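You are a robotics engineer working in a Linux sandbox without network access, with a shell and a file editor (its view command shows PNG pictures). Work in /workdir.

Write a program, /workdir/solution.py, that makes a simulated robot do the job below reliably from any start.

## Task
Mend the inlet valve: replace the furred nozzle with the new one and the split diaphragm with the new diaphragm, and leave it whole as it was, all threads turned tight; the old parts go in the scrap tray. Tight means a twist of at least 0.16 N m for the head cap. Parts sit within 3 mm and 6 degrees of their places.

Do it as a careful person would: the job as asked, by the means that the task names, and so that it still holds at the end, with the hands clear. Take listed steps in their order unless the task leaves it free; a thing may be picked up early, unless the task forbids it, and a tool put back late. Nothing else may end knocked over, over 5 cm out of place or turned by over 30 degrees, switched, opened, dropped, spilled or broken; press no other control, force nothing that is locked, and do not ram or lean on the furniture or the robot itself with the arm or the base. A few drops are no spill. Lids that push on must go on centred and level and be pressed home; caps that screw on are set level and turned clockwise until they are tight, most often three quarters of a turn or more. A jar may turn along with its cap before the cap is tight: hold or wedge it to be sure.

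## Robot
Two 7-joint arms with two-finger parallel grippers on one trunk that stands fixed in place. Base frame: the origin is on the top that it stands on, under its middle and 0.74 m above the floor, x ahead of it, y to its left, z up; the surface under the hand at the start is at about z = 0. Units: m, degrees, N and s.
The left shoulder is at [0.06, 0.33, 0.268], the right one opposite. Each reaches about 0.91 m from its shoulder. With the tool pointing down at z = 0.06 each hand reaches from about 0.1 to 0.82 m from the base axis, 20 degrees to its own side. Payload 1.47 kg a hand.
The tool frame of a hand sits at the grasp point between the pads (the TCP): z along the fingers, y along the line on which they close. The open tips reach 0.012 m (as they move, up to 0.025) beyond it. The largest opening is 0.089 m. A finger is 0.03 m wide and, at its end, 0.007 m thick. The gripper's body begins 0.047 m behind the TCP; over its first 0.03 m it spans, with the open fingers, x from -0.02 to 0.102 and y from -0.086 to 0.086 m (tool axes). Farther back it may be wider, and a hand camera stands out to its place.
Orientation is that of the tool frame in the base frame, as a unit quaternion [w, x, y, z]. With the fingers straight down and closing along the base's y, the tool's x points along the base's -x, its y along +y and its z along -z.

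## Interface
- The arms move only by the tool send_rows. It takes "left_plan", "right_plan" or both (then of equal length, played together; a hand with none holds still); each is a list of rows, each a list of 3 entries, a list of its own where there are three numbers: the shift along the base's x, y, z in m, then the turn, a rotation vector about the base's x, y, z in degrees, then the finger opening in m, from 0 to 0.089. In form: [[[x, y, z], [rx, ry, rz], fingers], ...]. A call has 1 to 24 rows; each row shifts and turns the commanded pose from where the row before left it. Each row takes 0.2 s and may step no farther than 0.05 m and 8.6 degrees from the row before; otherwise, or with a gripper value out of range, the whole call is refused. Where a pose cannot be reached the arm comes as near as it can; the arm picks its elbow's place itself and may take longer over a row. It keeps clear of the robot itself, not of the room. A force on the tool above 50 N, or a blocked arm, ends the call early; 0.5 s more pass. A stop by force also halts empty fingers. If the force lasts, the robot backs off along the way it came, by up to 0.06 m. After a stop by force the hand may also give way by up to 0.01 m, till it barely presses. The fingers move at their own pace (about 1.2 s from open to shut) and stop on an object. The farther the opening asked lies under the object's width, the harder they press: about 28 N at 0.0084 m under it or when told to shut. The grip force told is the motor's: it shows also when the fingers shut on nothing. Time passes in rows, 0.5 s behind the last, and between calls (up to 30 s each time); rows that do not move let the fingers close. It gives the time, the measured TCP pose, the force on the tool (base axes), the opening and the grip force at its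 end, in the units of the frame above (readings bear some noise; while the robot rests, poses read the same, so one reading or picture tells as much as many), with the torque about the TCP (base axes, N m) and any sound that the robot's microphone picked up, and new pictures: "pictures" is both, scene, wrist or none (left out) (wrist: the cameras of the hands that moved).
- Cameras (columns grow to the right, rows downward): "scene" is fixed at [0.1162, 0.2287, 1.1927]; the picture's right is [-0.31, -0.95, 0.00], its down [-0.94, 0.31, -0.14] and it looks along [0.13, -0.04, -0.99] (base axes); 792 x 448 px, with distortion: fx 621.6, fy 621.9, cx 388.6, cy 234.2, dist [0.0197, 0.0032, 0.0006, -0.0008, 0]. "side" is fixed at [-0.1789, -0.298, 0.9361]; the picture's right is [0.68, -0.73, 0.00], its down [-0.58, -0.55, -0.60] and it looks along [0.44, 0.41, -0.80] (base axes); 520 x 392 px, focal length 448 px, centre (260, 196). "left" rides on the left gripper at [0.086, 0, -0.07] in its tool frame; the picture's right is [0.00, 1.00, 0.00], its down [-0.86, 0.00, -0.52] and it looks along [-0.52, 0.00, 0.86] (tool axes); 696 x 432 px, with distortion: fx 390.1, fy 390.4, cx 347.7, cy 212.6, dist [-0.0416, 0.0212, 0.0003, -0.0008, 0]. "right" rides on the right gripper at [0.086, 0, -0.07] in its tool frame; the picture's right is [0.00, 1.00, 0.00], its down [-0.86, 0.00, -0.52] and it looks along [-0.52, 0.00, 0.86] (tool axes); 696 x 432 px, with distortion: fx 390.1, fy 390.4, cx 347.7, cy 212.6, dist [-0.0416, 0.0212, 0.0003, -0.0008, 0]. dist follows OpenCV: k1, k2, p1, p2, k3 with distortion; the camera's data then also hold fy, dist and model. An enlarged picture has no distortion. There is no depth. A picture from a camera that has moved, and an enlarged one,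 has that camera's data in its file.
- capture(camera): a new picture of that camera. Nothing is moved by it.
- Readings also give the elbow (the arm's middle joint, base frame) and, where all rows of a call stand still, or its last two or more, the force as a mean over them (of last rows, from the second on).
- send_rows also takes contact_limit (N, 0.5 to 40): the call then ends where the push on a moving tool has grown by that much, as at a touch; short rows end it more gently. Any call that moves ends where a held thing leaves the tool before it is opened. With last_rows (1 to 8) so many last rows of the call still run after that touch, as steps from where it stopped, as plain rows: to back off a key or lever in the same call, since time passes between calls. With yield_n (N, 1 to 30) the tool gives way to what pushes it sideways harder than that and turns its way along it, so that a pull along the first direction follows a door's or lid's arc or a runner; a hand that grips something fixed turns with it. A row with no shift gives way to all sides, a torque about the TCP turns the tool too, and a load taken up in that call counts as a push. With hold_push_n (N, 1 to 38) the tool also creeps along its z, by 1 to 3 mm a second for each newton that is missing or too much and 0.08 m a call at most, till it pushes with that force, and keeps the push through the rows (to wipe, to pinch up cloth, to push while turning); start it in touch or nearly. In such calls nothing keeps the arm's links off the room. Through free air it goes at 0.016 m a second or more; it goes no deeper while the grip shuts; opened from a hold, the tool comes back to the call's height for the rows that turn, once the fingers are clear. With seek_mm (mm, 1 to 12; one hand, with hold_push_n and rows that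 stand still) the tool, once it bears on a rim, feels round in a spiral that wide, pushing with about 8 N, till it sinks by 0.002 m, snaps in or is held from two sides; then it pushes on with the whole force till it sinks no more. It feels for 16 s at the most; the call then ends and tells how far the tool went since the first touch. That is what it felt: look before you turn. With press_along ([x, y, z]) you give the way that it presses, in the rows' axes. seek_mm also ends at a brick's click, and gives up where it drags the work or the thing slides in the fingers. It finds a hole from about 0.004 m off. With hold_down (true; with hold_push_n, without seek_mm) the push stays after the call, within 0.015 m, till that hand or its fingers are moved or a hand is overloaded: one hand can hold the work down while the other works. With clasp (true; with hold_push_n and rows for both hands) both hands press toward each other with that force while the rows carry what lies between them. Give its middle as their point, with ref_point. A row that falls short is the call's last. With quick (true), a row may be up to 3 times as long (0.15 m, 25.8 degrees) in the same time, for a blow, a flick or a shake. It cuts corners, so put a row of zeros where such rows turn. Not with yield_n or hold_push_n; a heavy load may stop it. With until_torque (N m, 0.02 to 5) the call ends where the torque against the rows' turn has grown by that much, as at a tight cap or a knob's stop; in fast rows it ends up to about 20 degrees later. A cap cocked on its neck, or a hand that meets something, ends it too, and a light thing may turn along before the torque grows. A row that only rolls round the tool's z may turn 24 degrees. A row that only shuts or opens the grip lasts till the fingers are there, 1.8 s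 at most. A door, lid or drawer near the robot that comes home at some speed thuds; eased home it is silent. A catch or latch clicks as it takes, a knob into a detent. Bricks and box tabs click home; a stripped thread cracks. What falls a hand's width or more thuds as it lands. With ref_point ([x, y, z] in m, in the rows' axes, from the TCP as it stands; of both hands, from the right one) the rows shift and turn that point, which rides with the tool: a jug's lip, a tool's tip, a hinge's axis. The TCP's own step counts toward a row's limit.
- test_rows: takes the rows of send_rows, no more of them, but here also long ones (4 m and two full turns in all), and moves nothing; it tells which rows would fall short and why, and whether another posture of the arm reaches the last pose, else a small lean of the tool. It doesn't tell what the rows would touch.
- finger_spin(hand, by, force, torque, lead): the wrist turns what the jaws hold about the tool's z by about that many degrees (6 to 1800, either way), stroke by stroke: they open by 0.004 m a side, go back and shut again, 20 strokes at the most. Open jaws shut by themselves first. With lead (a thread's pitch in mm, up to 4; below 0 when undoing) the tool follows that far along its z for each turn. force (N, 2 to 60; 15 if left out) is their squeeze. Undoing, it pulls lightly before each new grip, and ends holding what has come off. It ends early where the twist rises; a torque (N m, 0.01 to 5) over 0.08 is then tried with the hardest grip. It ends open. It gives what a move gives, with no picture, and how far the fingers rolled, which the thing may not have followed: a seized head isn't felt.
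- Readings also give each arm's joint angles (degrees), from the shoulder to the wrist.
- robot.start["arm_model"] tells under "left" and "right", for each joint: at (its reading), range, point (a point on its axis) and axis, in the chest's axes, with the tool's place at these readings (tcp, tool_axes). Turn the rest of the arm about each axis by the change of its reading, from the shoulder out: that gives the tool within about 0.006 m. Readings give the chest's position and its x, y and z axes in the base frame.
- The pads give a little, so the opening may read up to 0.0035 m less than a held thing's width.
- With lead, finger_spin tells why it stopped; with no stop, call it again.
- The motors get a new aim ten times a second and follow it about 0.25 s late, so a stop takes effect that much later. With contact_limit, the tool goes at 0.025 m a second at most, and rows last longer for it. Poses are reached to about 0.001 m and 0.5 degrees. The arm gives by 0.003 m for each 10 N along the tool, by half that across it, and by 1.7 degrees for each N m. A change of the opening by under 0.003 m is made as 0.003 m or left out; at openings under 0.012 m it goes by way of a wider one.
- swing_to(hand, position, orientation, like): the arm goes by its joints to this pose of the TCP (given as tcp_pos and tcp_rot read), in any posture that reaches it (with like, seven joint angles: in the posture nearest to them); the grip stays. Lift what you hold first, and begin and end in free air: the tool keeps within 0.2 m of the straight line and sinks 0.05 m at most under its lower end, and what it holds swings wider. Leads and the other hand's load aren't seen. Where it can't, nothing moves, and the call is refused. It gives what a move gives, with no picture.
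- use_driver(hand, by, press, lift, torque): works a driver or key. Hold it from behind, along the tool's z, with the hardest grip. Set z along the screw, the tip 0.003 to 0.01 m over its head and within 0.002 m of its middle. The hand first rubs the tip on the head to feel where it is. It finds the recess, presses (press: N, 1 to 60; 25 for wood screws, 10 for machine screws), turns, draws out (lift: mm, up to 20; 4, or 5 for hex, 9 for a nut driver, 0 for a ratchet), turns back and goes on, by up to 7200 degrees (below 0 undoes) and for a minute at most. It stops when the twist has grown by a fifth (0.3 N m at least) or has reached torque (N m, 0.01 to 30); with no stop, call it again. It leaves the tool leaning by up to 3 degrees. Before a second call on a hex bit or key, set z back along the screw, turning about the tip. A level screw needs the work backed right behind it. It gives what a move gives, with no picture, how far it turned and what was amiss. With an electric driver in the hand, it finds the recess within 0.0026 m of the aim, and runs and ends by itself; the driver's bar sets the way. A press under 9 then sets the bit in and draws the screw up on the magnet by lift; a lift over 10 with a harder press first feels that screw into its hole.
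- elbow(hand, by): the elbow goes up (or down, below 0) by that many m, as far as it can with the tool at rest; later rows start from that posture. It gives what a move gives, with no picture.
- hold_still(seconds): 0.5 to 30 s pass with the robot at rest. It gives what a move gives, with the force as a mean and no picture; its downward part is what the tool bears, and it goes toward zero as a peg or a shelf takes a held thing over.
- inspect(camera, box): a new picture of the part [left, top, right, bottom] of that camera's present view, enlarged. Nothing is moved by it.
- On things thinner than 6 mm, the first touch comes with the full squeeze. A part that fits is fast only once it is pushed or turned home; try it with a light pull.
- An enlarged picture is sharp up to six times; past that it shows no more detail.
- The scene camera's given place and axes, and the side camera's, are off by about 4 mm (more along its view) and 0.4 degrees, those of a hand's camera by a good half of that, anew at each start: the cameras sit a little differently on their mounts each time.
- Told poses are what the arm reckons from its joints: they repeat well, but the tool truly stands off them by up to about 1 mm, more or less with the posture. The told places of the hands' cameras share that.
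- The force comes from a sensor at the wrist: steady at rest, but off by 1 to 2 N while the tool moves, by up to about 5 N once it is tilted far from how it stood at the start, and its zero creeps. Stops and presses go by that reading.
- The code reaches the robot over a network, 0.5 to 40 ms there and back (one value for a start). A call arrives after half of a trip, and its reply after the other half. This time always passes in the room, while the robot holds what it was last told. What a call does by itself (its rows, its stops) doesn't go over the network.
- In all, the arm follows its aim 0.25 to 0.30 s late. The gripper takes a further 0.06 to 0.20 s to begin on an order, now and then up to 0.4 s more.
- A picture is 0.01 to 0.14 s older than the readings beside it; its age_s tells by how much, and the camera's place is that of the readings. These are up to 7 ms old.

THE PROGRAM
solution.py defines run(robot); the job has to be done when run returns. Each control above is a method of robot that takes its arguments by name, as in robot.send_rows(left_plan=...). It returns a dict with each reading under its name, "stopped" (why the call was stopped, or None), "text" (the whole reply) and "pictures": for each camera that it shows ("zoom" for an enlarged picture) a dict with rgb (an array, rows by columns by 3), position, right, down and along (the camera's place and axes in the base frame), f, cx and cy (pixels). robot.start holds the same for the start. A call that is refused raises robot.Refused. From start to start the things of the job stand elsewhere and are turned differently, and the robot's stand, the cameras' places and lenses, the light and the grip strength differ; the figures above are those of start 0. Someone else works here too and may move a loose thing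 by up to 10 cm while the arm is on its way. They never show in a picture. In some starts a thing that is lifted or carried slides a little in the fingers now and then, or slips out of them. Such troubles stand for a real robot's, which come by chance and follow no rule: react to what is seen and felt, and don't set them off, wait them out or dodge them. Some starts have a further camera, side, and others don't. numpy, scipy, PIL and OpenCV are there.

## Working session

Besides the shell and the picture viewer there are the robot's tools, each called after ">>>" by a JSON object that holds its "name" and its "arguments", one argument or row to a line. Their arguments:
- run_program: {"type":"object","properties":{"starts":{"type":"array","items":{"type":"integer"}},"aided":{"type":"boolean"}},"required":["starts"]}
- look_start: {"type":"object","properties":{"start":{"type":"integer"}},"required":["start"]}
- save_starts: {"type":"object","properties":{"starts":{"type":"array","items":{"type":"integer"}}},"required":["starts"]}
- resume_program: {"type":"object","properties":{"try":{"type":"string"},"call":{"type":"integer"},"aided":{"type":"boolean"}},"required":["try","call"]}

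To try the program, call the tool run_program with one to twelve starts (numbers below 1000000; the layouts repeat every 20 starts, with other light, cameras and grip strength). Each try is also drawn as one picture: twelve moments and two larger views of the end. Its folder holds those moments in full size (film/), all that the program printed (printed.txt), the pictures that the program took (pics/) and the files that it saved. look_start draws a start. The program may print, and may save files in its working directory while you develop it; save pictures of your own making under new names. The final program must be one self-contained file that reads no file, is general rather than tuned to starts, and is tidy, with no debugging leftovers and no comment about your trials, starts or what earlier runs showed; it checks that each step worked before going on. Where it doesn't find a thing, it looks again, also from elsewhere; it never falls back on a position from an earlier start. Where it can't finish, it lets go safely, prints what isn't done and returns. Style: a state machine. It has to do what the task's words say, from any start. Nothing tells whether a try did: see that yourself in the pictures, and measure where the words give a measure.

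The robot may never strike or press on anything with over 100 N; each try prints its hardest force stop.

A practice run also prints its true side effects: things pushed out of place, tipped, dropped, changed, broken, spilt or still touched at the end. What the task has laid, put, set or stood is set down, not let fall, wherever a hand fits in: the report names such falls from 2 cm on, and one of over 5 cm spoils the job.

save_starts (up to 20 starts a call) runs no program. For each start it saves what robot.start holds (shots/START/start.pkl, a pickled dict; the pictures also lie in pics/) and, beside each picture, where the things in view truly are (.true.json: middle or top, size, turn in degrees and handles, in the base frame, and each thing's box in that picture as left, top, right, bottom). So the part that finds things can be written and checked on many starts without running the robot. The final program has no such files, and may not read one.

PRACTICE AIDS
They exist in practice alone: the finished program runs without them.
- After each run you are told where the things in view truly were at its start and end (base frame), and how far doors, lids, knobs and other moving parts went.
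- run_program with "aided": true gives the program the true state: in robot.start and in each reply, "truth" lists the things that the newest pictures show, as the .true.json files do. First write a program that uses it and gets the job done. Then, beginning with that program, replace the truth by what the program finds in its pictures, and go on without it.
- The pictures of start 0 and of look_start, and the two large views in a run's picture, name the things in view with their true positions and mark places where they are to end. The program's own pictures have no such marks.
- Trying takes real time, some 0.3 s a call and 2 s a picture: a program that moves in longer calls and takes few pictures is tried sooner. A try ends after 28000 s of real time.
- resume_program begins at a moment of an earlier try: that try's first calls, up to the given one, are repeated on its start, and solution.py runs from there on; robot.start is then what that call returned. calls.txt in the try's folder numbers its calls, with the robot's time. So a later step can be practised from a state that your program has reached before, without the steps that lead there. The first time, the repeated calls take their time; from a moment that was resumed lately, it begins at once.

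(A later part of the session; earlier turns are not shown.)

```bash
cd /workdir; cat src/p5_plan.py; sed -n 1,150p src/p6_bench.py
```

```text
# ------------------------------------------------------------------------------------------- planning

HOVER = 50 * MM
STROKE = 45.0
PUSH = 70 * MM
TOUCHING = 1.4 * MM


class Places(NamedTuple):
    """Poses that a part may have, what each costs, and the direction in which it comes and goes."""
    poses: np.ndarray
    costs: object = 0.0
    way: np.ndarray = Z


class Pick(NamedTuple):
    """A way to pick a part up."""
    hand: Hand
    grip: Grip
    start: np.ndarray     # the part's pose
    tool: np.ndarray      # the tool's pose
    cost: float


def cheapest(guesses, extra, patience, bound=np.inf):
    """The index and cost of the best choice, where extra(index) is added to a guess but is slow to work out."""
    best, least, since = None, bound, 0
    for index in np.argsort(guesses):
        if guesses[index] >= least - 0.05 or since > patience:
            break
        cost, since = guesses[index] + extra(index), since + (best is not None)
        if cost < least:
            best, least, since = index, cost, 0
    return best, (np.inf if best is None else least)


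def fouls(grip, pose):
    """Whether the hand, at a pose in a part's frame, comes too near what it has to avoid of that part."""
    local = inverse(grip.avoid.frame) @ pose
    return any(grip.avoid.distance(apply(local, points)).min() < gap
               for points, gap in ((finger_points(grip), MM), (PALM.skin(14 * MM), 7 * MM)))


@lru_cache(maxsize=None)
def grasps(grip):
    """The tool's poses in a part's frame that give the pads enough of it, each with a cost."""
    found = []
    heights = np.linspace(*grip.between, 41)
    aheads, depths = np.arange(-15 * MM, 15.5 * MM, grip.step), np.arange(-3 * MM, 16 * MM, grip.step / 2)
    for flip, pitch, ahead, deep in itertools.product(grip.flips, grip.pitches, aheads, depths):
        pose = (shift(z=heights.mean()) @ turn(Z, flip) @ turn(Y, 180 + pitch)
                @ shift(ahead, 0, deep - fingertip(grip.width)))
        x, _, z = apply(inverse(pose), np.outer(heights, Z)).T
        inside = np.minimum(15 * MM - np.abs(x), fingertip(grip.width) - MM - z)
        held, pose = (inside > 0).mean() * np.ptp(heights), grip.frame @ pose
        if held < 0.55 * grip.enough or inside.max() < 3 * MM or (grip.avoid and fouls(grip, pose)):
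            continue
        found.append((pose, 2 * max(1 - held / grip.enough, 0) + 0.4 * max(1 - inside.max() / (7 * MM), 0)
                      + abs(ahead) / (60 * MM) + abs(deep) / (200 * MM) + flip / 90))
    return np.array([pose for pose, _ in found]), np.array([cost for _, cost in found])


@lru_cache(maxsize=None)
def finger_points(grip):
    """Points on the fingers, both open for a grip and shut."""
    return np.vstack([fingers(round(opening, 4)).skin(4.5 * MM) for opening in (grip.opening, grip.width)])


@lru_cache(maxsize=None)
def tip_points(grip):
    """A few points on the ends of the fingers, both open for a grip and shut."""
    return np.array([(x * MM, side * (opening / 2 + y * MM), fingertip(opening) - z * MM)
                     for opening, y in ((grip.width, 2), (grip.opening, 7)) for side in (-1, 1)
                     for x, z in ((-16, 20), (-16, 0), (-6, 0), (6, 0), (16, 0), (16, 20))])


class Obstacles:
    """The table and the things in a scene."""

    def __init__(self, scene):
        self.solids = [(solid, inverse(pose @ solid.frame)) for shape, pose in scene for solid in shape.solids]
        hulls = [apply(pose, hull) for shape, pose in scene for hull in shape.hulls]
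        self.lows, self.highs = np.array([h.min(0) for h in hulls]), np.array([h.max(0) for h in hulls])

    def clearance(self, points, enough=0.025):
        """How far a set of points, or each of several sets, keeps from the table and the scene."""
        room, flat = np.minimum(points[..., 2], enough), points.reshape(-1, 3)
        near = ((self.lows < flat.max(0) + enough) & (self.highs > flat.min(0) - enough)).all(1)
        for k in np.flatnonzero(near):
            close = ((points > self.lows[k] - enough) & (points < self.highs[k] + enough)).all(-1)
            if close.any():
                solid, back = self.solids[k]
                room[close] = np.minimum(room[close], solid.distance(apply(back, points[close])))
        return room.min(-1)


class Planner(Obstacles):
    """Chooses grips and paths that keep a hand clear of the obstacles."""

    def __init__(self, hand, scene):
        super().__init__(scene)
        self.hand, self.arm = hand, hand.arm
        self.least = -MM if hand.load else TOUCHING     # the least room round a part; less will do once it is held

    def room(self, pose, points):
        """The clearance of the hand at a pose; points are those of its fingers and its load."""
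        palm = self.clearance(apply(pose, PALM.skin(14 * MM)), 0.03) - 5 * MM
        return palm if palm < 0 else min(palm, self.clearance(apply(pose, points)))

    def reaches(self, pose):
        joints = self.arm.solve(pose)
        return joints is not None and self.clearance(self.arm.wrist(joints), 0.07) > 0.06

    def crowding(self, pose, grip, way):
        """The cost of having the fingers round a part at this pose, and of getting there and away."""
        points = finger_points(grip)
        own = self.room(pose, points)
        if own < self.least:
            return np.inf
        around = [backed(pose, d) for d in (8 * MM, 25 * MM, HOVER)] + [shift(*way * d) @ pose for d in (0.02, HOVER)]
        room = min(self.room(other, points) for other in around)
        if room < self.least or not all(self.reaches(other) for other in (pose, around[2], around[4])):
            return np.inf
        return max(9 * MM - room, 0) / (5 * MM) + max(TOUCHING - own, 0) / MM

    def guesses(self, places, grasp, grip):
        """A quick estimate of what each of the places costs, which rules out most of those that leave no room."""
        poses = places.poses @ grasp
        lowest = (poses[:, 2, :3] @ PALM.corners.T).min(1) + poses[:, 2, 3]
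        costs = np.where(lowest < 4 * MM, np.inf, self.arm.awkwardness(poses) + places.costs)
        best = np.argsort(costs)[:min(np.isfinite(costs).sum(), 72)]
        result = np.full(len(poses), np.inf)
        if len(best):
            tips = tip_points(grip) @ poses[best, :3, :3].transpose(0, 2, 1) + poses[best, None, :3, 3]
            result[best] = np.where(self.clearance(tips, 3 * MM) < self.least, np.inf, costs[best])
        return result

    def visit(self, places, grasp, grip):
        """The best of the places for a part that is held with this grasp, and its cost."""
        best, cost = cheapest(self.guesses(places, grasp, grip),
                              lambda k: self.crowding(places.poses[k] @ grasp, grip, places.way), 6)
        return (None if best is None else places.poses[best]), cost

    def pick(self, grip, starts, goals, bound):
        """The best way to pick a part up from one of the starts so that it can be put in one of the goals."""
        poses, costs = grasps(grip)
        guesses = np.full((len(poses), 2), np.inf)
        guesses[:, 0] = [self.guesses(starts, pose, grip).min() for pose in poses]
        for k in np.flatnonzero(costs + guesses[:, 0] < bound):
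            guesses[k, 1] = self.guesses(goals, poses[k], grip).min()
        found = {}

        def extra(k):
            found[k], cost = self.visit(starts, poses[k], grip)
            return cost if found[k] is None else cost + self.visit(goals, poses[k], grip)[1] - guesses[k].sum()

        best, cost = cheapest(costs + guesses.sum(1), extra, 20, bound)
        return None if best is None else Pick(self.hand, grip, found[best], found[best] @ poses[best], cost)

    def twisting_grip(self, cap):
        """The tool's pose on the cap in the middle of a stroke, and the cost."""
        grasp = shift(z=cap.grip.between.mean() + fingertip(cap.grip.width) - 3 * MM) @ turn(Y, 180)
        strokes = np.array([cap.alike(cap.pose) @ turn(Z, by) @ grasp for by in (0, -STROKE, STROKE)])
        best, cost = cheapest(self.arm.awkwardness(strokes).max(1),
                              lambda k: max(self.crowding(other, cap.grip, Z) for other in strokes[:, k]), 24)
        return (None if best is None else strokes[0, best]), cost

    def push(self, part):
        """The first and last pose of a push with shut fingers that takes a part into the open, and its cost."""
        points, itself = fingers(0.0).skin(5 * MM), Obstacles([(part.shape, part.pose)])
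        body, patch = apply(part.pose, part.shape.skin(6 * MM)), apply(part.pose, part.patch.corners)
        middle, pushes, costs = patch.mean(0), [], []
        for yaw in range(0, 360, 20):
            way = turn(Z, yaw)[:3, 0]
            if self.clearance(body + 3 * MM * Z + np.outer(np.linspace(0, PUSH, 8), way)[:, None]).min() < 0:
                continue
            behind = middle + way * (((patch - middle) @ way).min() - 16 * MM)
            openness = self.clearance(np.array([[*(middle + way * PUSH)[:2], 0.1]]), 0.1)
            for sideways, forwards, spin in itertools.product(range(-50, 51, 25), (-50, -25, 0), (-90, 90)):
                pose = (shift(*behind) @ turn(Z, yaw) @ turn((sideways, forwards, 0)) @ turn(Z, spin) @ turn(X, 180)
                        @ shift(z=-fingertip(0.0)))
                pose = raised(pose, patch[:, 2].min() + 3 * MM - apply(pose, points)[:, 2].min())
                pushes.append([backed(pose, HOVER), pose, *(shift(*way * PUSH * k / 3) @ pose for k in (1, 2, 3))])
                costs.append(self.arm.awkwardness(pose) - 40 * openness)

        def extra(k):
            clear = (itself.clearance(apply(pushes[k][1], points)) > 2 * MM
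                     and all(self.room(pose, points) > TOUCHING and self.reaches(pose) for pose in pushes[k]))
            return 0.0 if clear else np.inf

        best, cost = cheapest(np.array(costs), extra, 0)
        return (None if best is None else (pushes[best][1], pushes[best][-1])), cost

    def outlook(self, point, radius, earlier, hiders):
        """A pose from which the camera sees all round the point, and from another side than the earlier eyes."""
        poses = np.array([shift(*point) @ turn(Z, spin) @ turn(Y, 180 + lean) @ shift(-0.02 + 0.22 * height, 0, -height)
                          for spin in range(0, 360, 20) for lean in (0, -20, 20)
                          for height in np.array([0.11, 0.18, 0.28]) + radius])
        eyes = (poses @ self.hand.mount)[:, :3, 3]
        guesses = self.arm.awkwardness(poses) + 4 * np.linalg.norm(eyes - point, axis=1)
        for eye in earlier:
            guesses += np.maximum(50 - np.degrees(np.arccos(np.clip(unit(eyes - point) @ unit(eye - point), -1, 1))), 0) / 15
        probes = point + Round.circle(min(radius, 0.02), 0.004, 8)

        def extra(k):
            if self.room(poses[k], self.points()) < 0.02 or not self.reaches(poses[k]):
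                return np.inf
            return 4 * hidden(probes, eyes[k], hiders).mean()

        best, cost = cheapest(guesses, extra, 25)
        return (None if best is None else poses[best]), cost

    def points(self):
        """Points on the fingers as they are, and on what they hold."""
        points = fingers(round(self.hand.width, 3)).skin(7 * MM)
        if self.hand.load:
            points = np.vstack([points, apply(self.hand.hold, self.hand.load.shape.skin(6 * MM))])
        return points

    def doorway(self, pose, points):
        """The pose, or one behind it along the tool where that gives the hand a clearer way up."""
        def room(door):
            return min(8 * MM, *(self.room(raised(door, height), points) for height in np.arange(0.03, 0.2, 0.02)))

        return pose if room(pose) > 4 * MM else max((backed(pose, back) for back in (0, 0.04, 0.08, 0.12)), key=room)

    def path(self, goal, step=0.03):
        """A path up, across and down to the goal, as low as keeps clear."""
        start, points = self.hand.aim, self.points()
        needed = min(0.018, self.room(start, points) - MM, self.room(goal, points) - MM)
        doors = [self.doorway(pose, points) for pose in (start, goal)]
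        best, most = None, -np.inf
        for height in np.arange(min(max(start[2, 3], goal[2, 3]), 0.24), 0.51, 0.025):
            corners = [start, doors[0], *(raised(door, max(height - door[2, 3], 0)) for door in doors), doors[1], goal]
            legs = [(a, b) for a, b in zip(corners, corners[1:]) if not np.allclose(a, b)] or [(start, goal)]
            room = min(self.room(pose, points) for leg in legs for pose in self.arm.sweep(*leg, 0.015))
            if room > most:
                best, most = legs, room
            if room >= needed:
                break
        if most < min(needed, 4 * MM):
            raise Trouble(f"no clear path for the {self.hand.side} hand")
        return [pose for leg in best for pose in self.arm.sweep(*leg, step)]


# -------------------------------------------------------------------------------------------- finding

STATIONS = ((-20, 0.46), (0, 0.22), (60, 0.38))    # azimuth inwards and radius of the survey's pictures


def attitudes(part, point, views, blobs):
    """Poses near the point in which a part's patch would show as these blobs: the best few, and those of each rest."""
    axis, tilts = (Y, range(0, 181, 15)) if part.is_round else (X, (-90, 0, 90))
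    slope = np.vstack([(view.project(point + np.eye(3) * MM) - view.project(point)).T / MM for view in views])
    centres = np.concatenate([blob.mean(0) for blob in blobs])
    matches = []
    for tilt, yaw in itertools.product(tilts, range(0, 360, 15)):
        if part.is_round and yaw and not tilt % 180:
            continue
        pose = shift(*point) @ turn(Z, yaw) @ turn(axis, tilt) @ shift(*-part.patch.middle)
        for _ in range(3):
            masks = [view.silhouette([(part.patch, pose)]) for view in views]
            moments = [cv2.moments(mask.astype(np.uint8)) for mask in masks]
            shown = np.array([m[key] / max(m["m00"], 1) for m in moments for key in ("m10", "m01")])
            pose = shift(*np.linalg.lstsq(slope, centres - shown, rcond=None)[0]) @ pose
        shared = [mask[blob[:, 1], blob[:, 0]].sum() for mask, blob in zip(masks, blobs)]
        overlap = sum(both / (m["m00"] + len(blob) - both) for both, m, blob in zip(shared, moments, blobs))
        sunk = max(-apply(pose, part.shape.corners)[:, 2].min() - 2 * MM, 0)
        matches.append((overlap - 30 * sunk, tilt, pose))
    poses, taken = [], Counter()
    for _, tilt, pose in sorted(matches, key=lambda match: -match[0]):
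        if len(poses) < 5 or (abs(tilt) in part.kind.rests and taken[tilt] < 4):
            poses.append(pose)
            taken[tilt] += 1
    return poses


class Bench:
    """The things on the table, the hands, and the looking that tells where the things are."""

    def __init__(self, robot):
        self.hands = [Hand(robot, side) for side in ("right", "left")]
        self.valve = Thing("valve", STAND, "blue", BASE.solids[0], Shape(FLOAT_ARM.at(FLOAT_POSE)[0]))
        self.tray = Thing("scrap tray", TRAY, "red", Box((-74, 74), (-54, 54), (0, 30)))
        self.block = Thing("spares block", BLOCK, "wood", BLOCK.solids[0])
        self.leaflet = Thing("leaflet", LEAFLET, "white", LEAFLET.solids[0], Shape(LEAFLET.solids[1]))
        self.wall = Thing("wall", WALL, "white")
        self.old_nozzle = Part("furred nozzle", "nozzle", "brown")
        self.new_nozzle = Part("new nozzle", "nozzle", "red")
        self.ring = Part("seat ring", "ring", "pale")
        self.old_diaphragm = Part("split diaphragm", "diaphragm", "grey")
        self.new_diaphragm = Part("new diaphragm", "diaphragm", "black")
        self.cap = Part("head cap", "cap", "white")
        self.float = Part("float arm", "float", "blue")
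        self.pin = Part("pivot pin", "pin", "orange")
        self.spares = [self.new_nozzle, self.new_diaphragm]
        self.scrap = [self.old_nozzle, self.old_diaphragm]
        self.parts = [self.old_nozzle, self.new_nozzle, self.ring, self.old_diaphragm, self.new_diaphragm,
                      self.cap, self.float, self.pin]     # in the order in which they go on
        self.things = [self.valve, self.tray, self.block, self.leaflet, self.wall, *self.parts]
        self.overview = []                             # the last views of the whole table
        self.bare = np.zeros(PLAN.shape[:2], bool)     # where the plan shows bare table
        self.extent = PLAN[[0, -1], [0, -1]]           # two opposite corners of the table

    def scene(self, *without):
        left_out = [*without, *(hand.load for hand in self.hands)]
        return [(ROBOT, np.eye(4))] + [(thing.shape, thing.pose) for thing in self.things
                                       if thing.pose is not None and thing not in left_out]

    def planner(self, hand, *without):
        return Planner(hand, self.scene(*without))

    def holder(self, part):
        return next((hand for hand in self.hands if hand.load is part), None)

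    def best_hand(self, plan):
        """The hand for which plan(hand) gives the cheapest result, and that result, which may be None."""
        offers = [(*plan(hand), hand) for hand in [hand for hand in self.hands if hand.load] or self.hands]
        result, _, hand = min(offers, key=lambda offer: offer[1] + 0.5 * offer[2].idle)
        return hand, result

    def park(self, hand):
        if not hand.idle:
            hand.go(self.planner(hand).path(hand.home))

    def travel(self, hand, goal, *onward):
        """Takes a hand to a pose through free air, if it can reach that and the poses that are to follow."""
        for other in self.hands:
            if other is not hand:
                self.park(other)
        path = self.planner(hand).path(goal)
        if not hand.can_follow(path, onward):
            hand.arm.refused += [goal, *onward]
            raise Trouble(f"the {hand.side} hand cannot reach its goal")
        hand.go(path)

    def view_of(self, point, radius, margin, earlier=()):
        """A view of a ball round the point, from whichever hand gets the better one."""
        hiders = self.scene(*(thing for thing in self.things if not thing.measured))
        hand, pose = self.best_hand(lambda hand: self.planner(hand).outlook(point, radius, earlier, hiders))
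        if pose is None:
            raise Trouble("no camera can be brought to look there")
        if not hand.load:
            hand.opening = LOOKING
        self.travel(hand, pose)
        return hand.look(point, radius + margin)

    def tour(self):
        """Views of the whole table, from high above all things. The cameras are calibrated on the way."""
        views = []
        for hand in reversed(self.hands):
            if hand.load:
                continue
            hand.opening, seen = LOOKING, []
            for azimuth, radius in STATIONS:
                self.travel(hand, hand.arm.pose(azimuth * hand.arm.inward, radius, 0.46, 0, 0, -10))
                seen.append(hand.look())
            views += hand.calibrate(seen)
        self.overview = views
        return views

    def colouring(self, thing, pose, views):
        """How much of a thing's patch has its colour in the views, were it at that pose."""
        scene = self.scene(thing)
        shares = [view.filling(thing.patch, pose, thing.colour, scene) for view in views]
        shares = [share for share in shares if share is not None]
        return float(np.mean(shares)) if shares else 0.0

    def sighting(self, thing, pose, views, slack, frame=None):
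        """The fit of a thing near a pose, with its merit: what its edges and its colour say for it.

        The float arm's long edges fit wherever it lies along them, so it is judged by its weakest freedom.
        """
        fit = Fit(thing.shape, pose, views, slack, self.scene(thing), frame)
        edges = fit.weakest if thing is self.float else fit.support
        fit.merit = edges * np.sqrt(min(self.colouring(thing, fit.pose, views) / 0.6, 1.0))
        return fit

    def locate(self, thing, views):
        """Looks for an upright thing all over the views. Tells whether it was found."""
        places = sorted(upright_places(thing.outline, views, 8), key=lambda p: -self.colouring(thing, p, views))
        fits = [self.sighting(thing, place, views, (10, 10, 0, 0, 0, 3)) for place in places[:3]]
        rough = max(fits, key=lambda fit: fit.merit).pose
        fits += [self.sighting(thing, rough @ turn(Z, flip), views, (20, 20, 0, 0, 0, 3)) for flip in (0, 180)]
        best = max(fits, key=lambda fit: fit.merit)
        thing.measured = best.merit > 0.4
        if thing.measured:
            thing.pose = best.pose
        return thing.measured

    def map_table(self, views):
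        """Finds where the table is bare and where it ends. A wall is taken to stand behind it."""
        votes = 0.0
```

```bash
cd /workdir; sed -n 151,400p src/p6_bench.py; cat dev/tail.py dev/inj2.py
```

```text
        for view in views:
            open_to_view = view.unscreened & ~view.silhouette(self.scene())
            votes += on_plan(view, np.where(view.coloured("table"), 1, -1).astype(np.float32) * open_to_view, 0.0)
        self.bare = cv2.medianBlur((votes > 0.3).astype(np.uint8), 7) > 0
        if self.bare.mean() < 0.1:
            raise Trouble("the table does not show")
        self.extent = np.percentile(PLAN[self.bare], (0.02, 99.98), axis=0)
        self.wall.pose = shift(self.extent[1, 0])

    def shun(self, place):
        """Notes that the table is not bare at a place."""
        self.bare &= np.linalg.norm(PLAN - place[:2, 3], axis=2) > 0.04

    def spots(self, part, tilts, above=0.0):
        """Places for a part on bare table, well away from all other things and near the valve."""
        free = self.bare.astype(np.uint8)
        for shape, pose in self.scene(part):
            for hull in shape.hulls:
                cv2.fillConvexPoly(free, cv2.convexHull(cells(apply(pose, hull))), 0)
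        room = cv2.distanceTransform(free, cv2.DIST_L2, 5) * CELL
        grid = PLAN[::7, ::7][room[::7, ::7] > 0.03]
        turned = part.resting(tilts)
        outline = part.shape.skin(length(part.shape.size) / 6)
        clear = np.array([sample(room, cells(apply(pose, outline)[None, :, :2] + grid[:, None])).min(1)
                          for pose in turned]).T
        tools = np.array([shift(*point) @ turn(X, 180) for point in grid])
        reach = np.min([hand.arm.awkwardness(tools, spun=False) + hand.idle for hand in self.hands], 0)
        reach += 20 * np.maximum(0.25 - np.linalg.norm(grid, axis=1), 0)
        costs = (np.maximum(0.085 - clear, 0) / 0.025 + np.where(clear < 0.02, np.inf, 0)
                 + (reach + 2 * np.linalg.norm(grid - self.valve.pose[:2, 3], axis=1))[:, None])
        poses, prices = [], []
        while len(poses) < 8 * len(turned) and np.isfinite(costs).any():
            k = np.argmin(costs.min(1))
            poses += [shift(*grid[k], above) @ pose for pose in turned]
            prices += list(costs[k])
            costs[np.linalg.norm(grid - grid[k], axis=1) < 0.07] = np.inf
        if not poses:
            raise Trouble(f"there is no room on the table for the {part.name}")
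        return Places(np.array(poses), np.array(prices))

    def patches(self, part, view, height):
        """The patches in a view that may be the part at that height: their places, pixels and likelihoods."""
        floors = [self.valve, self.block, self.tray, *(other for other in self.parts if other.fitted)]
        masked = (view.silhouette(self.scene(part, *(floor for floor in floors if floor.colour != part.colour)), 3)
                  | view.silhouette(self.scene(part), 3, above=height + 0.025))
        ground = (view.coloured("table") | view.coloured("wood")).astype(np.float32)
        found = []
        for pixels in view.blobs(part.colour, masked):
            centre = pixels.mean(0)
            point = view.on_level(centre, height)[0]
            size = len(pixels) / view.scale(point) ** 2 / (0.75 * np.sort(part.patch.size)[1:].prod())
            if 0.15 < size < 2.0 and (point[:2] > self.extent[0]).all() and (point[:2] < self.extent[1]).all():
                around = centre + Round.circle(0.75 * part.patch.size.max() * view.scale(point), 0, 24)[:, :2]
                found.append((point, pixels, min(size, 1 / size) * (0.1 + sample(ground, around).mean())))
        return found

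    def candidates(self, part, views):
        """Points on the table where the part may lie, the likeliest first."""
        height = part.patch.size.min() / 2
        found = [(point, odds) for view in views for point, _, odds in self.patches(part, view, height)]
        points = []
        while found:
            point, _ = max(found, key=lambda a: a[1] + sum(b[1] for b in found if length(a[0] - b[0]) < 0.03))
            found = [other for other in found if length(other[0] - point) > 0.04]
            points.append(point)
        return points

    def measure(self, part, pose, views):
        """The fit of a part near a pose: lying still, unless it shows much better tilted or off the ground."""
        fit = self.sighting(part, pose, views, (3, 3, 3, 10, 10, 0 if part.is_round else 10), pose)
        rest = part.settled(fit.pose, self.levels(apply(fit.pose, part.shape.middle)))
        if rest is not None and self.sighting(part, rest, views, (3, 3, 3, 0, 0, 3)).merit > 0.8 * fit.merit:
            fit.pose = rest
        else:
            fit.merit *= 0.9
        if Obstacles([(BASE, self.valve.pose)]).clearance(apply(fit.pose, part.shape.corners)) < -4 * MM:
            fit.merit *= 0.3
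        return fit

    def examine(self, part, about):
        """Measures a part that may lie about a point, from two sides. Tells whether it is there.

        Its patches of colour suggest how it lies. Where they fail, each way of lying still is tried on the edges.
        """
        point, views, blobs, fits = about, [], [], []
        for margin in (0.035, 0.02):
            views.append(self.view_of(point, part.radius, margin, [view.eye for view in views]))
            if patches := self.patches(part, views[-1], point[2]):
                point, pixels, _ = max(patches, key=lambda patch: patch[2] / (0.03 + length(patch[0] - point)))
                blobs.append(pixels)
        if len(blobs) == len(views):
            fits = [self.measure(part, pose, views) for pose in attitudes(part, point, views, blobs)]
        for fit in fits:
            fit.merit *= np.mean([view.silhouette([(part.shape, fit.pose)], 3)[blob[:, 1], blob[:, 0]].mean()
                                  for view, blob in zip(views, blobs)])
        if all(fit.merit < 0.5 for fit in fits):
            rests = [shift(*(about - apply(rest, part.patch.middle))[:2], self.levels(about)[0]) @ rest
                     for rest in part.resting(part.kind.rests, range(0, 180 if part.is_round else 360, 30))]
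            rough = [self.sighting(part, rest, views, (40, 40, 0, 0, 0, 20)) for rest in rests]
            fits += [self.measure(part, fit.pose, views) for fit in rough if fit.merit > 0.55 and fit.share > 0.4]
        best = max(fits, key=lambda fit: fit.merit, default=None)
        if best and best.merit > 0.35:
            part.pose, part.measured, part.sought = best.pose, True, []
        else:
            part.sought.append(about)
        return part.measured

    def levels(self, point):
        """The heights on which a part may stand at a point: the valve's plate, the tray, the table or the block."""
        for thing in (self.valve, self.tray):
            slab = thing.shape.solids[0]
            if thing.measured and (np.abs(apply(inverse(thing.pose @ slab.frame), point)) < slab.half)[:2].all():
                return [2 * slab.half[2]]
        return [0.0, BLOCK.high[2]]

    def seat_of(self, part):
        """The part's pose in its seat, and the direction in which it comes out."""
        return self.valve.pose @ part.seat.pose, self.valve.pose[:3, :3] @ part.seat.way

    def askew(self, part, home, views):
        if not part.seat.askew:
            return False
        fit = Fit(part.shape, home, views, (4, 4, 0, 8, 8, 0), self.scene(part))
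        return angle(fit.pose[:3, 2], home[:3, 2]) > part.seat.askew

    def check_seat(self, part, views):
        """Notes from some views whether a part is in its seat, and whether it is home there."""
        home, _ = self.seat_of(part)
        fit = self.sighting(part, home, views, part.slack)
        host = Fit(part.seat.host, self.valve.pose, views, (3, 3, 0, 0, 0, 0), [(part.shape, fit.pose)])
        error = apart(fit.pose, host.pose @ part.seat.pose if host.support > 0.5 and host.share > 0.3 else home)
        part.fitted = part.measured = fit.merit > 0.35 and error < 6 * MM
        part.suspect = part.fitted and (error > part.seat.play or self.askew(part, home, views))
        if part.fitted:
            part.pose = fit.pose if part.suspect else home

    def find_on_valve(self, part, point):
        """Looks for a part that was last known near the valve's top: in its seat, part way in, or lying there."""
        home, way = self.seat_of(part)
        self.check_seat(part, [self.view_of(apply(home, part.shape.middle), part.radius, 0.01)])
        if not part.measured and self.examine(part, point):
            offset = part.pose[:3, 3] - home[:3, 3]
            out, tilt = offset @ way, angle(part.pose[:3, 2], home[:3, 2])
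            part.fitted = length(offset - out * way) < 4 * MM and out < part.seat.depth + 3 * MM and tilt < 12
            part.suspect = part.fitted and out > 3 * MM

    def search(self, part, points):
        """Examines a few of the points, first those at which the part has been sought least."""
        points.sort(key=lambda point: sum(length(point - other) < 0.03 for other in part.sought))
        return any(self.examine(part, point) for point in points[:4])

    def find(self, part):
        """Looks for a part round where it last was, then all over the table, and closely on the valve's plate."""
        part.fitted, height = False, part.patch.size.min() / 2
        if part.pose is None:
            points = self.candidates(part, self.overview)
        else:
            last = part.middle
            if length(last - apply(self.seat_of(part)[0], part.shape.middle)) < 0.1:
                self.find_on_valve(part, last)
            if part.measured:
                return
            under = np.array([*last[:2], height])
            points = [*self.candidates(part, [self.view_of(under, 0.12, 1.0)])[:3], under]
        plate = [apply(self.valve.pose, (x, y, height)) for y in np.linspace(-0.2, 0.02, 5) for x in (-0.022, 0.022)]
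        if not (self.search(part, points) or self.search(part, self.candidates(part, self.tour())[:3] + plate)):
            raise Trouble(f"the {part.name} is nowhere to be seen")

    def in_tray(self, part):
        local = apply(inverse(self.tray.pose), part.middle)
        return bool((np.abs(local) < TRAY.high).all())


# ======== development logging (not part of the final program)
import time as _time, traceback as _tb, functools as _ft, pickle as _pk
_log = open('log.txt', 'w', buffering=1)
_print = print
np.set_printoptions(precision=1, suppress=True, linewidth=200)
_S = dict(t=0.0, truth={}, depth=0, job=None, t0=_time.process_time(), n=0, tt={})
def L(*a): _print(f"{_S['t']:6.1f} c{_S['n']:<4d}{_time.process_time()-_S['t0']:4.0f}s", '  ' * _S['depth'], *a, file=_log)
def print(*a): L('PRINT', *a); _print(f"[{_S['t']:.0f}]", *a)
class _Spy:
    def __init__(s, r): s._r = r; s.start = r.start; s.Refused = r.Refused; s._see(r.start)
    def _see(s, rep):
        _S['t'] = rep.get('time_s', _S['t'])
        _S['text'] = rep.get('text', '')
        t = rep.get('truth')
        if t:
            for x in (t['things'] if isinstance(t, dict) else t):
                if 'centre' in x: _S['truth'][x['name']] = x; _S['tt'][x['name']] = _S['n']
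        if rep.get('stopped') and not any(x in rep['stopped'] for x in ('as much as', 'it sank and', 'torque grew')): L('STOP', rep['stopped'])
        for k in rep:
            if 'fall short' in k: L('SHORT', k, rep[k], {q: v for q, v in rep.items() if q not in (k, 'text', 'pictures', 'stopped', 'truth')})
        snd = [k for k in rep if 'sound' in k or 'heard' in k]
        for k in snd: L('SOUND', k, rep[k])
    def __getattr__(s, name):
        f = getattr(s._r, name)
        def g(**k):
            _S['n'] += 1
            rep = f(**k); s._see(rep); return rep
        return g
def _err(part, pose):
    t = _S['truth'].get(part.name)
    if t is None or pose is None: return 'no truth'
    m = apply(pose, part.shape.middle)
    stale = '' if _S['n'] - _S['tt'][part.name] < 1 else f" (old {_S['n'] - _S['tt'][part.name]})"
    return f"err {(m - t['centre']) * 1000} tilt {angle(pose[:3, 2], Z):.0f}/{t.get('tilt')} yaw {heading(pose[:3, 0]):.1f}|{heading(pose[:3, 2]):.0f}/{t['yaw']}{stale}"
def _wrap(cls, name, post=None, pre=None):
    f = getattr(cls, name)
    @_ft.wraps(f)
    def g(*a, **k):
        if pre: pre(*a, **k)
        _S['depth'] += 1
        try: r = f(*a, **k)
        finally: _S['depth'] -= 1
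        if post: post(r, *a, **k)
        return r
    setattr(cls, name, g)
_fits = []
_enc = {}
def _sh(shape):
    if id(shape) not in _enc: _enc[id(shape)] = (shape, [(type(x).__name__, x.__dict__) for x in shape.solids])
    return _enc[id(shape)][1]
def _pfit(r, s, shape, pose, views, slack, *a, **k):
    _S['fit'] = s; s.k = len(_fits)
    _fits.append(dict(n=_S['n'], t=_S['t'], shape=_sh(shape), start=pose, pose=s.pose, slack=slack, axes=s.axes, support=s.support, scene=[(_sh(x), q) for x, q in s.scene], truth=dict(_S['truth']),
        views=[dict(key=int(v.rgb.sum()), pose=v.pose, tint=v.tint, screen=[(_sh(x), q) for x, q in v.screen]) for v in views]))
_wrap(Fit, '__init__', _pfit)
def _F(): f = _S['fit']; return f"#{f.k} sup {f.support:.2f} share {f.share:.2f} merit {getattr(f, 'merit', -1):.2f} moved {f.offset * f.slack}"
def _plook(v, h, *a, **k): v.t = _S['t']
_wrap(Hand, 'look', _plook)
def _pol(h, pose): return f"{h.side} p={pose[:3, 3] * 1000} az,spin,lean={h.arm.polar(pose)[[0, 3, 4, 5]].round()}"
def _verr():
    b = _S['job'].bench; t = _S.get('V')
    return f"valve err {(b.valve.pose[:2, 3] - t) * 1000} yaw {heading(b.valve.pose[:3, 0]):.2f}" if t is not None else ''
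def _ploc(r, b, th, views):
    if th is b.valve and 'head cap' in _S['truth']: _S['V'] = np.round(np.array(_S['truth']['head cap']['centre'][:2]) / 0.005) * 0.005
    L('locate', th.name, r, None if th.pose is None else th.pose[:2, 3] * 1000, _verr() if th is b.valve and r else '')
_wrap(Bench, 'locate', _ploc)
_wrap(Hand, 'calibrate', lambda r, h, v: L('calibrate', h.side, _F(), h.tint * 100))
_wrap(Bench, 'measure', lambda r, *a: _S.setdefault('M', []).append(r))
_wrap(Bench, 'examine', lambda r, b, p, pt: L('examined', p.name, r, f'#{_S["k0"]}..', ' '.join(f"{angle(x.pose[:3, 2], Z):.0f}:{x.merit:.2f}" for x in _S.pop('M', [])), f"[{len(_fits) - _S['k0']} fits, best {max([x['merit'] for x in _fits[_S['k0']:]], default=0):.2f}]", _err(p, p.pose)), lambda b, p, pt: (L('examine', p.name, pt * 1000), _S.__setitem__('k0', len(_fits))))
_wrap(Hand, 'can_follow', lambda r, h, p, *a: r or L('cannot', _pol(h, p[-1])))
_wrap(Planner, 'push', lambda r, pl, p: L('push', r[0] and (_pol(pl.hand, r[0][0]), (r[0][1] - r[0][0])[:2, 3] * 1000), r[1]))
_wrap(Fitter, 'bring', lambda r, f, p, c: L('place', _pol(r[0], r[1] @ inverse(r[0].hold)), f'tilt {angle(r[1][:3, 2], Z):.0f}'))
_wrap(Fitter, 'choose', lambda r, f, p, s, g: L('choose' if len(s.poses) < 25 else 'stage', p.name, r and _pol(r.hand, r.tool) + f" hold {apply(inverse(r.tool) @ r.start, p.shape.middle) * 1000} pitch {angle(r.tool[:3, 2], -r.start[:3, 2]):.0f} w{r.grip.width * 1000:.0f} cost {r.cost:.1f}"))
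_wrap(Fitter, 'sight_seat', lambda r, f, h, p: L('sight_seat', p.name, _F(), _verr()))
_wrap(Fitter, 'sight_loose', lambda r, f, h, p: L('sight_loose', p.name, _F(), _err(p, p.pose)))
_wrap(Fitter, 'sight_load', lambda r, f, h: L('sight_load', h.load.name, _F(), _err(h.load, h.pose @ h.hold), '' if h.hold is _S['hold'] else '| CHANGED from ' + _err(h.load, h.pose @ _S['hold'])), lambda f, h: _S.__setitem__('hold', h.hold))
def _pcs(r, b, p, v):
    k = len(_fits) - 1; ask = ''
    if tuple(_fits[k]['slack']) == (4, 4, 0, 8, 8, 0): ask = f"askew {angle(_fits[k]['pose'][:3, 2], Z):.1f}"; k -= 1
    f, h = _fits[k - 1], _fits[k]
    L('seated', p.name, p.fitted, 'SUSPECT' if p.suspect else '', ask, f"#{k - 1} sup {f['support']:.2f} merit {_S['merit']:.2f} host {h['support']:.2f}/{_S['fit'].share:.2f}", 'off', (f['pose'] - h['pose'] @ p.seat.pose)[:2, 3] * 1000, (f['pose'] - f['start'])[:2, 3] * 1000, _err(p, f['pose']))
_wrap(Bench, 'check_seat', _pcs)
_wrap(Bench, 'sighting', lambda r, *a, **k: (_S.__setitem__('merit', r.merit), _fits[-1].update(merit=r.merit, name=a[1].name, colour=a[1].colour)))
def _pse(h):
    if not h.settled and _S.get('state') is State.TIGHTEN: _S['want'] = True
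_wrap(Hand, 'settle', lambda r, h: _S.pop('want', 0) and _S.setdefault('T', []).append((round(_S['job'].fitter.turns_in(_S['job'].bench.cap), 2), int(h.width > 0.055), float(h.torque[2]))), _pse)
_wrap(Fitter, 'tighten', lambda r, f, c: L('torques', ' '.join(f"{a}{'o' if b else ':'}{c * 100:.0f}" for a, b, c in _S.pop('T'))))
_wrap(Hand, 'close_on', lambda r, h, p: p.name == 'head cap' and _S.get('quiet') or L('closed', p.name, f'w={h.width * 1000:.1f} F={h.force}'))
_wrap(Hand, 'feel', lambda r, h, g, *a: L('feel', r, 'left', (h.pose[:3, 3] - g[:3, 3]) * 1000, 'F', h.force, _pol(h, h.pose)))
def _ptw(r, f, h, g, a, b, *x, **k): _S['quiet'] = True; r and L('twist', round(a), round(b), r, f'T={h.torque[2]:.3f} F={h.force} turns={f.turns_in(f.bench.cap):.2f}')
_wrap(Fitter, 'twist', _ptw)
_wrap(Hand, 'seek', lambda r, h, d: L('seek', h.pose[:3, 3] * 1000, 'F', h.force, _S['text'][-260:].replace('\n', ' ') if _VERBOSE else ''))
def _snap(job, key):
    b = job.bench
    d = dict(start=_S['start'], n=_S['n'], V=_S.get('V'), bare=b.bare, extent=b.extent, thread=job.fitter.thread.name,
             things=[{k: v for k, v in t.__dict__.items() if k in ('pose', 'fitted', 'measured', 'suspect')} for t in b.things],
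             hands=[{**{k: v for k, v in h.__dict__.items() if k in ('aim', 'opening', 'mount', 'tint', 'hold')}, 'load': h.load and h.load.name} for h in b.hands])
    _snaps[_S['n']] = _snaps[key] = d
def _compat(b, d):
    b.extent = np.percentile(PLAN[b.bare], (0.02, 99.98), axis=0)
    if len(d['things']) == 12: d['things'].insert(4, dict(pose=shift(b.extent[1, 0])))
_snaps = {}
def run(robot):
    spy = _Spy(robot)
    if _RESUME:
        d = _pk.load(open(f'/workdir/runs/{_RESUME[0]}/snaps.pkl', 'rb'))[_RESUME[1]]
        spy.start = d['start']; _S['V'] = d['V']; _S['n'] = d['n']
    _S['start'] = {k: v for k, v in spy.start.items() if k != 'pictures'}
    _S['start']['pictures'] = {k: spy.start['pictures'][k] for k in ('left', 'right')}
    job = _S['job'] = Job(spy)
    if _RESUME:
        b = job.bench; b.bare = d['bare']; _compat(b, d); rep = spy.hold_still(seconds=0.5); job.surveyed = True; job.fitter.thread = Thread[d['thread']]
        for t, x in zip(b.things + b.hands, d['things'] + d['hands']): t.__dict__.update(x)
        for h in b.hands: h.note(rep); h.load = next((p for p in b.parts if p.name == h.load), None)
    for st, act in list(job.actions.items()):
        def g(th, st=st, act=act):
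            L('==', st.name, th.name); _S['quiet'] = False; _S['state'] = st; _snap(job, f'{st.name} {th.name}')
            if _STOP and _STOP(st, th): raise KeyboardInterrupt
            try: return act(th)
            except Trouble:
                if 'fit' in _S: L('last fit', _F())
                raise
        job.actions[st] = g
    try: job.run()
    except KeyboardInterrupt: pass
    except Exception: L(_tb.format_exc()); _print(_tb.format_exc()[-600:])
    import resource; L('rss', resource.getrusage(0).ru_maxrss // 1024)
    _pk.dump(_fits, open('fits.pkl', 'wb')); _pk.dump(_snaps, open('snaps.pkl', 'wb'))
_RESUME = _STOP = None
_VERBOSE = False
# practice only: lets go of a carried part on the way, to exercise the recovery
_P = 0.3
_tv, _go = Bench.travel, Hand.go
def _rng():
    if 'rng' not in _S: _S['rng'] = np.random.default_rng(int(_S['start']['pictures']['left']['rgb'].sum()))
    return _S['rng']
def _tv2(b, h, goal, *onward):
    _S['drop'] = h if h.load and _S.setdefault('drops', []).count(h.load.name) < 1 and len(_S['drops']) < 4 and _rng().random() < _P else None
    try: return _tv(b, h, goal, *onward)
    finally: _S['drop'] = None
def _go2(h, path, **k):
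    if _S.get('drop') is h and len(path) > 3:
        _S['drop'] = None; _S['drops'].append(h.load.name)
        i = int(_rng().integers(1, len(path) - 1))
        h.follow(path[:i]); sq = h.opening; h.opening = h.load.grip.width + 0.008
        L('DROP', h.load.name, 'at', apply(h.pose @ h.hold, h.load.shape.middle) * 1000, f'row {i}/{len(path)}')
        plan, h.aim = h.rows(path[i:i + 2]); h.note(h.robot.send_rows(**plan)); h.robot.hold_still(seconds=1.0)
        h.set_fingers(sq)
        L('STILL HELD'); path = path[i + 1:]
    return _go(h, path, **k)
Bench.travel, Hand.go = _tv2, _go2
```

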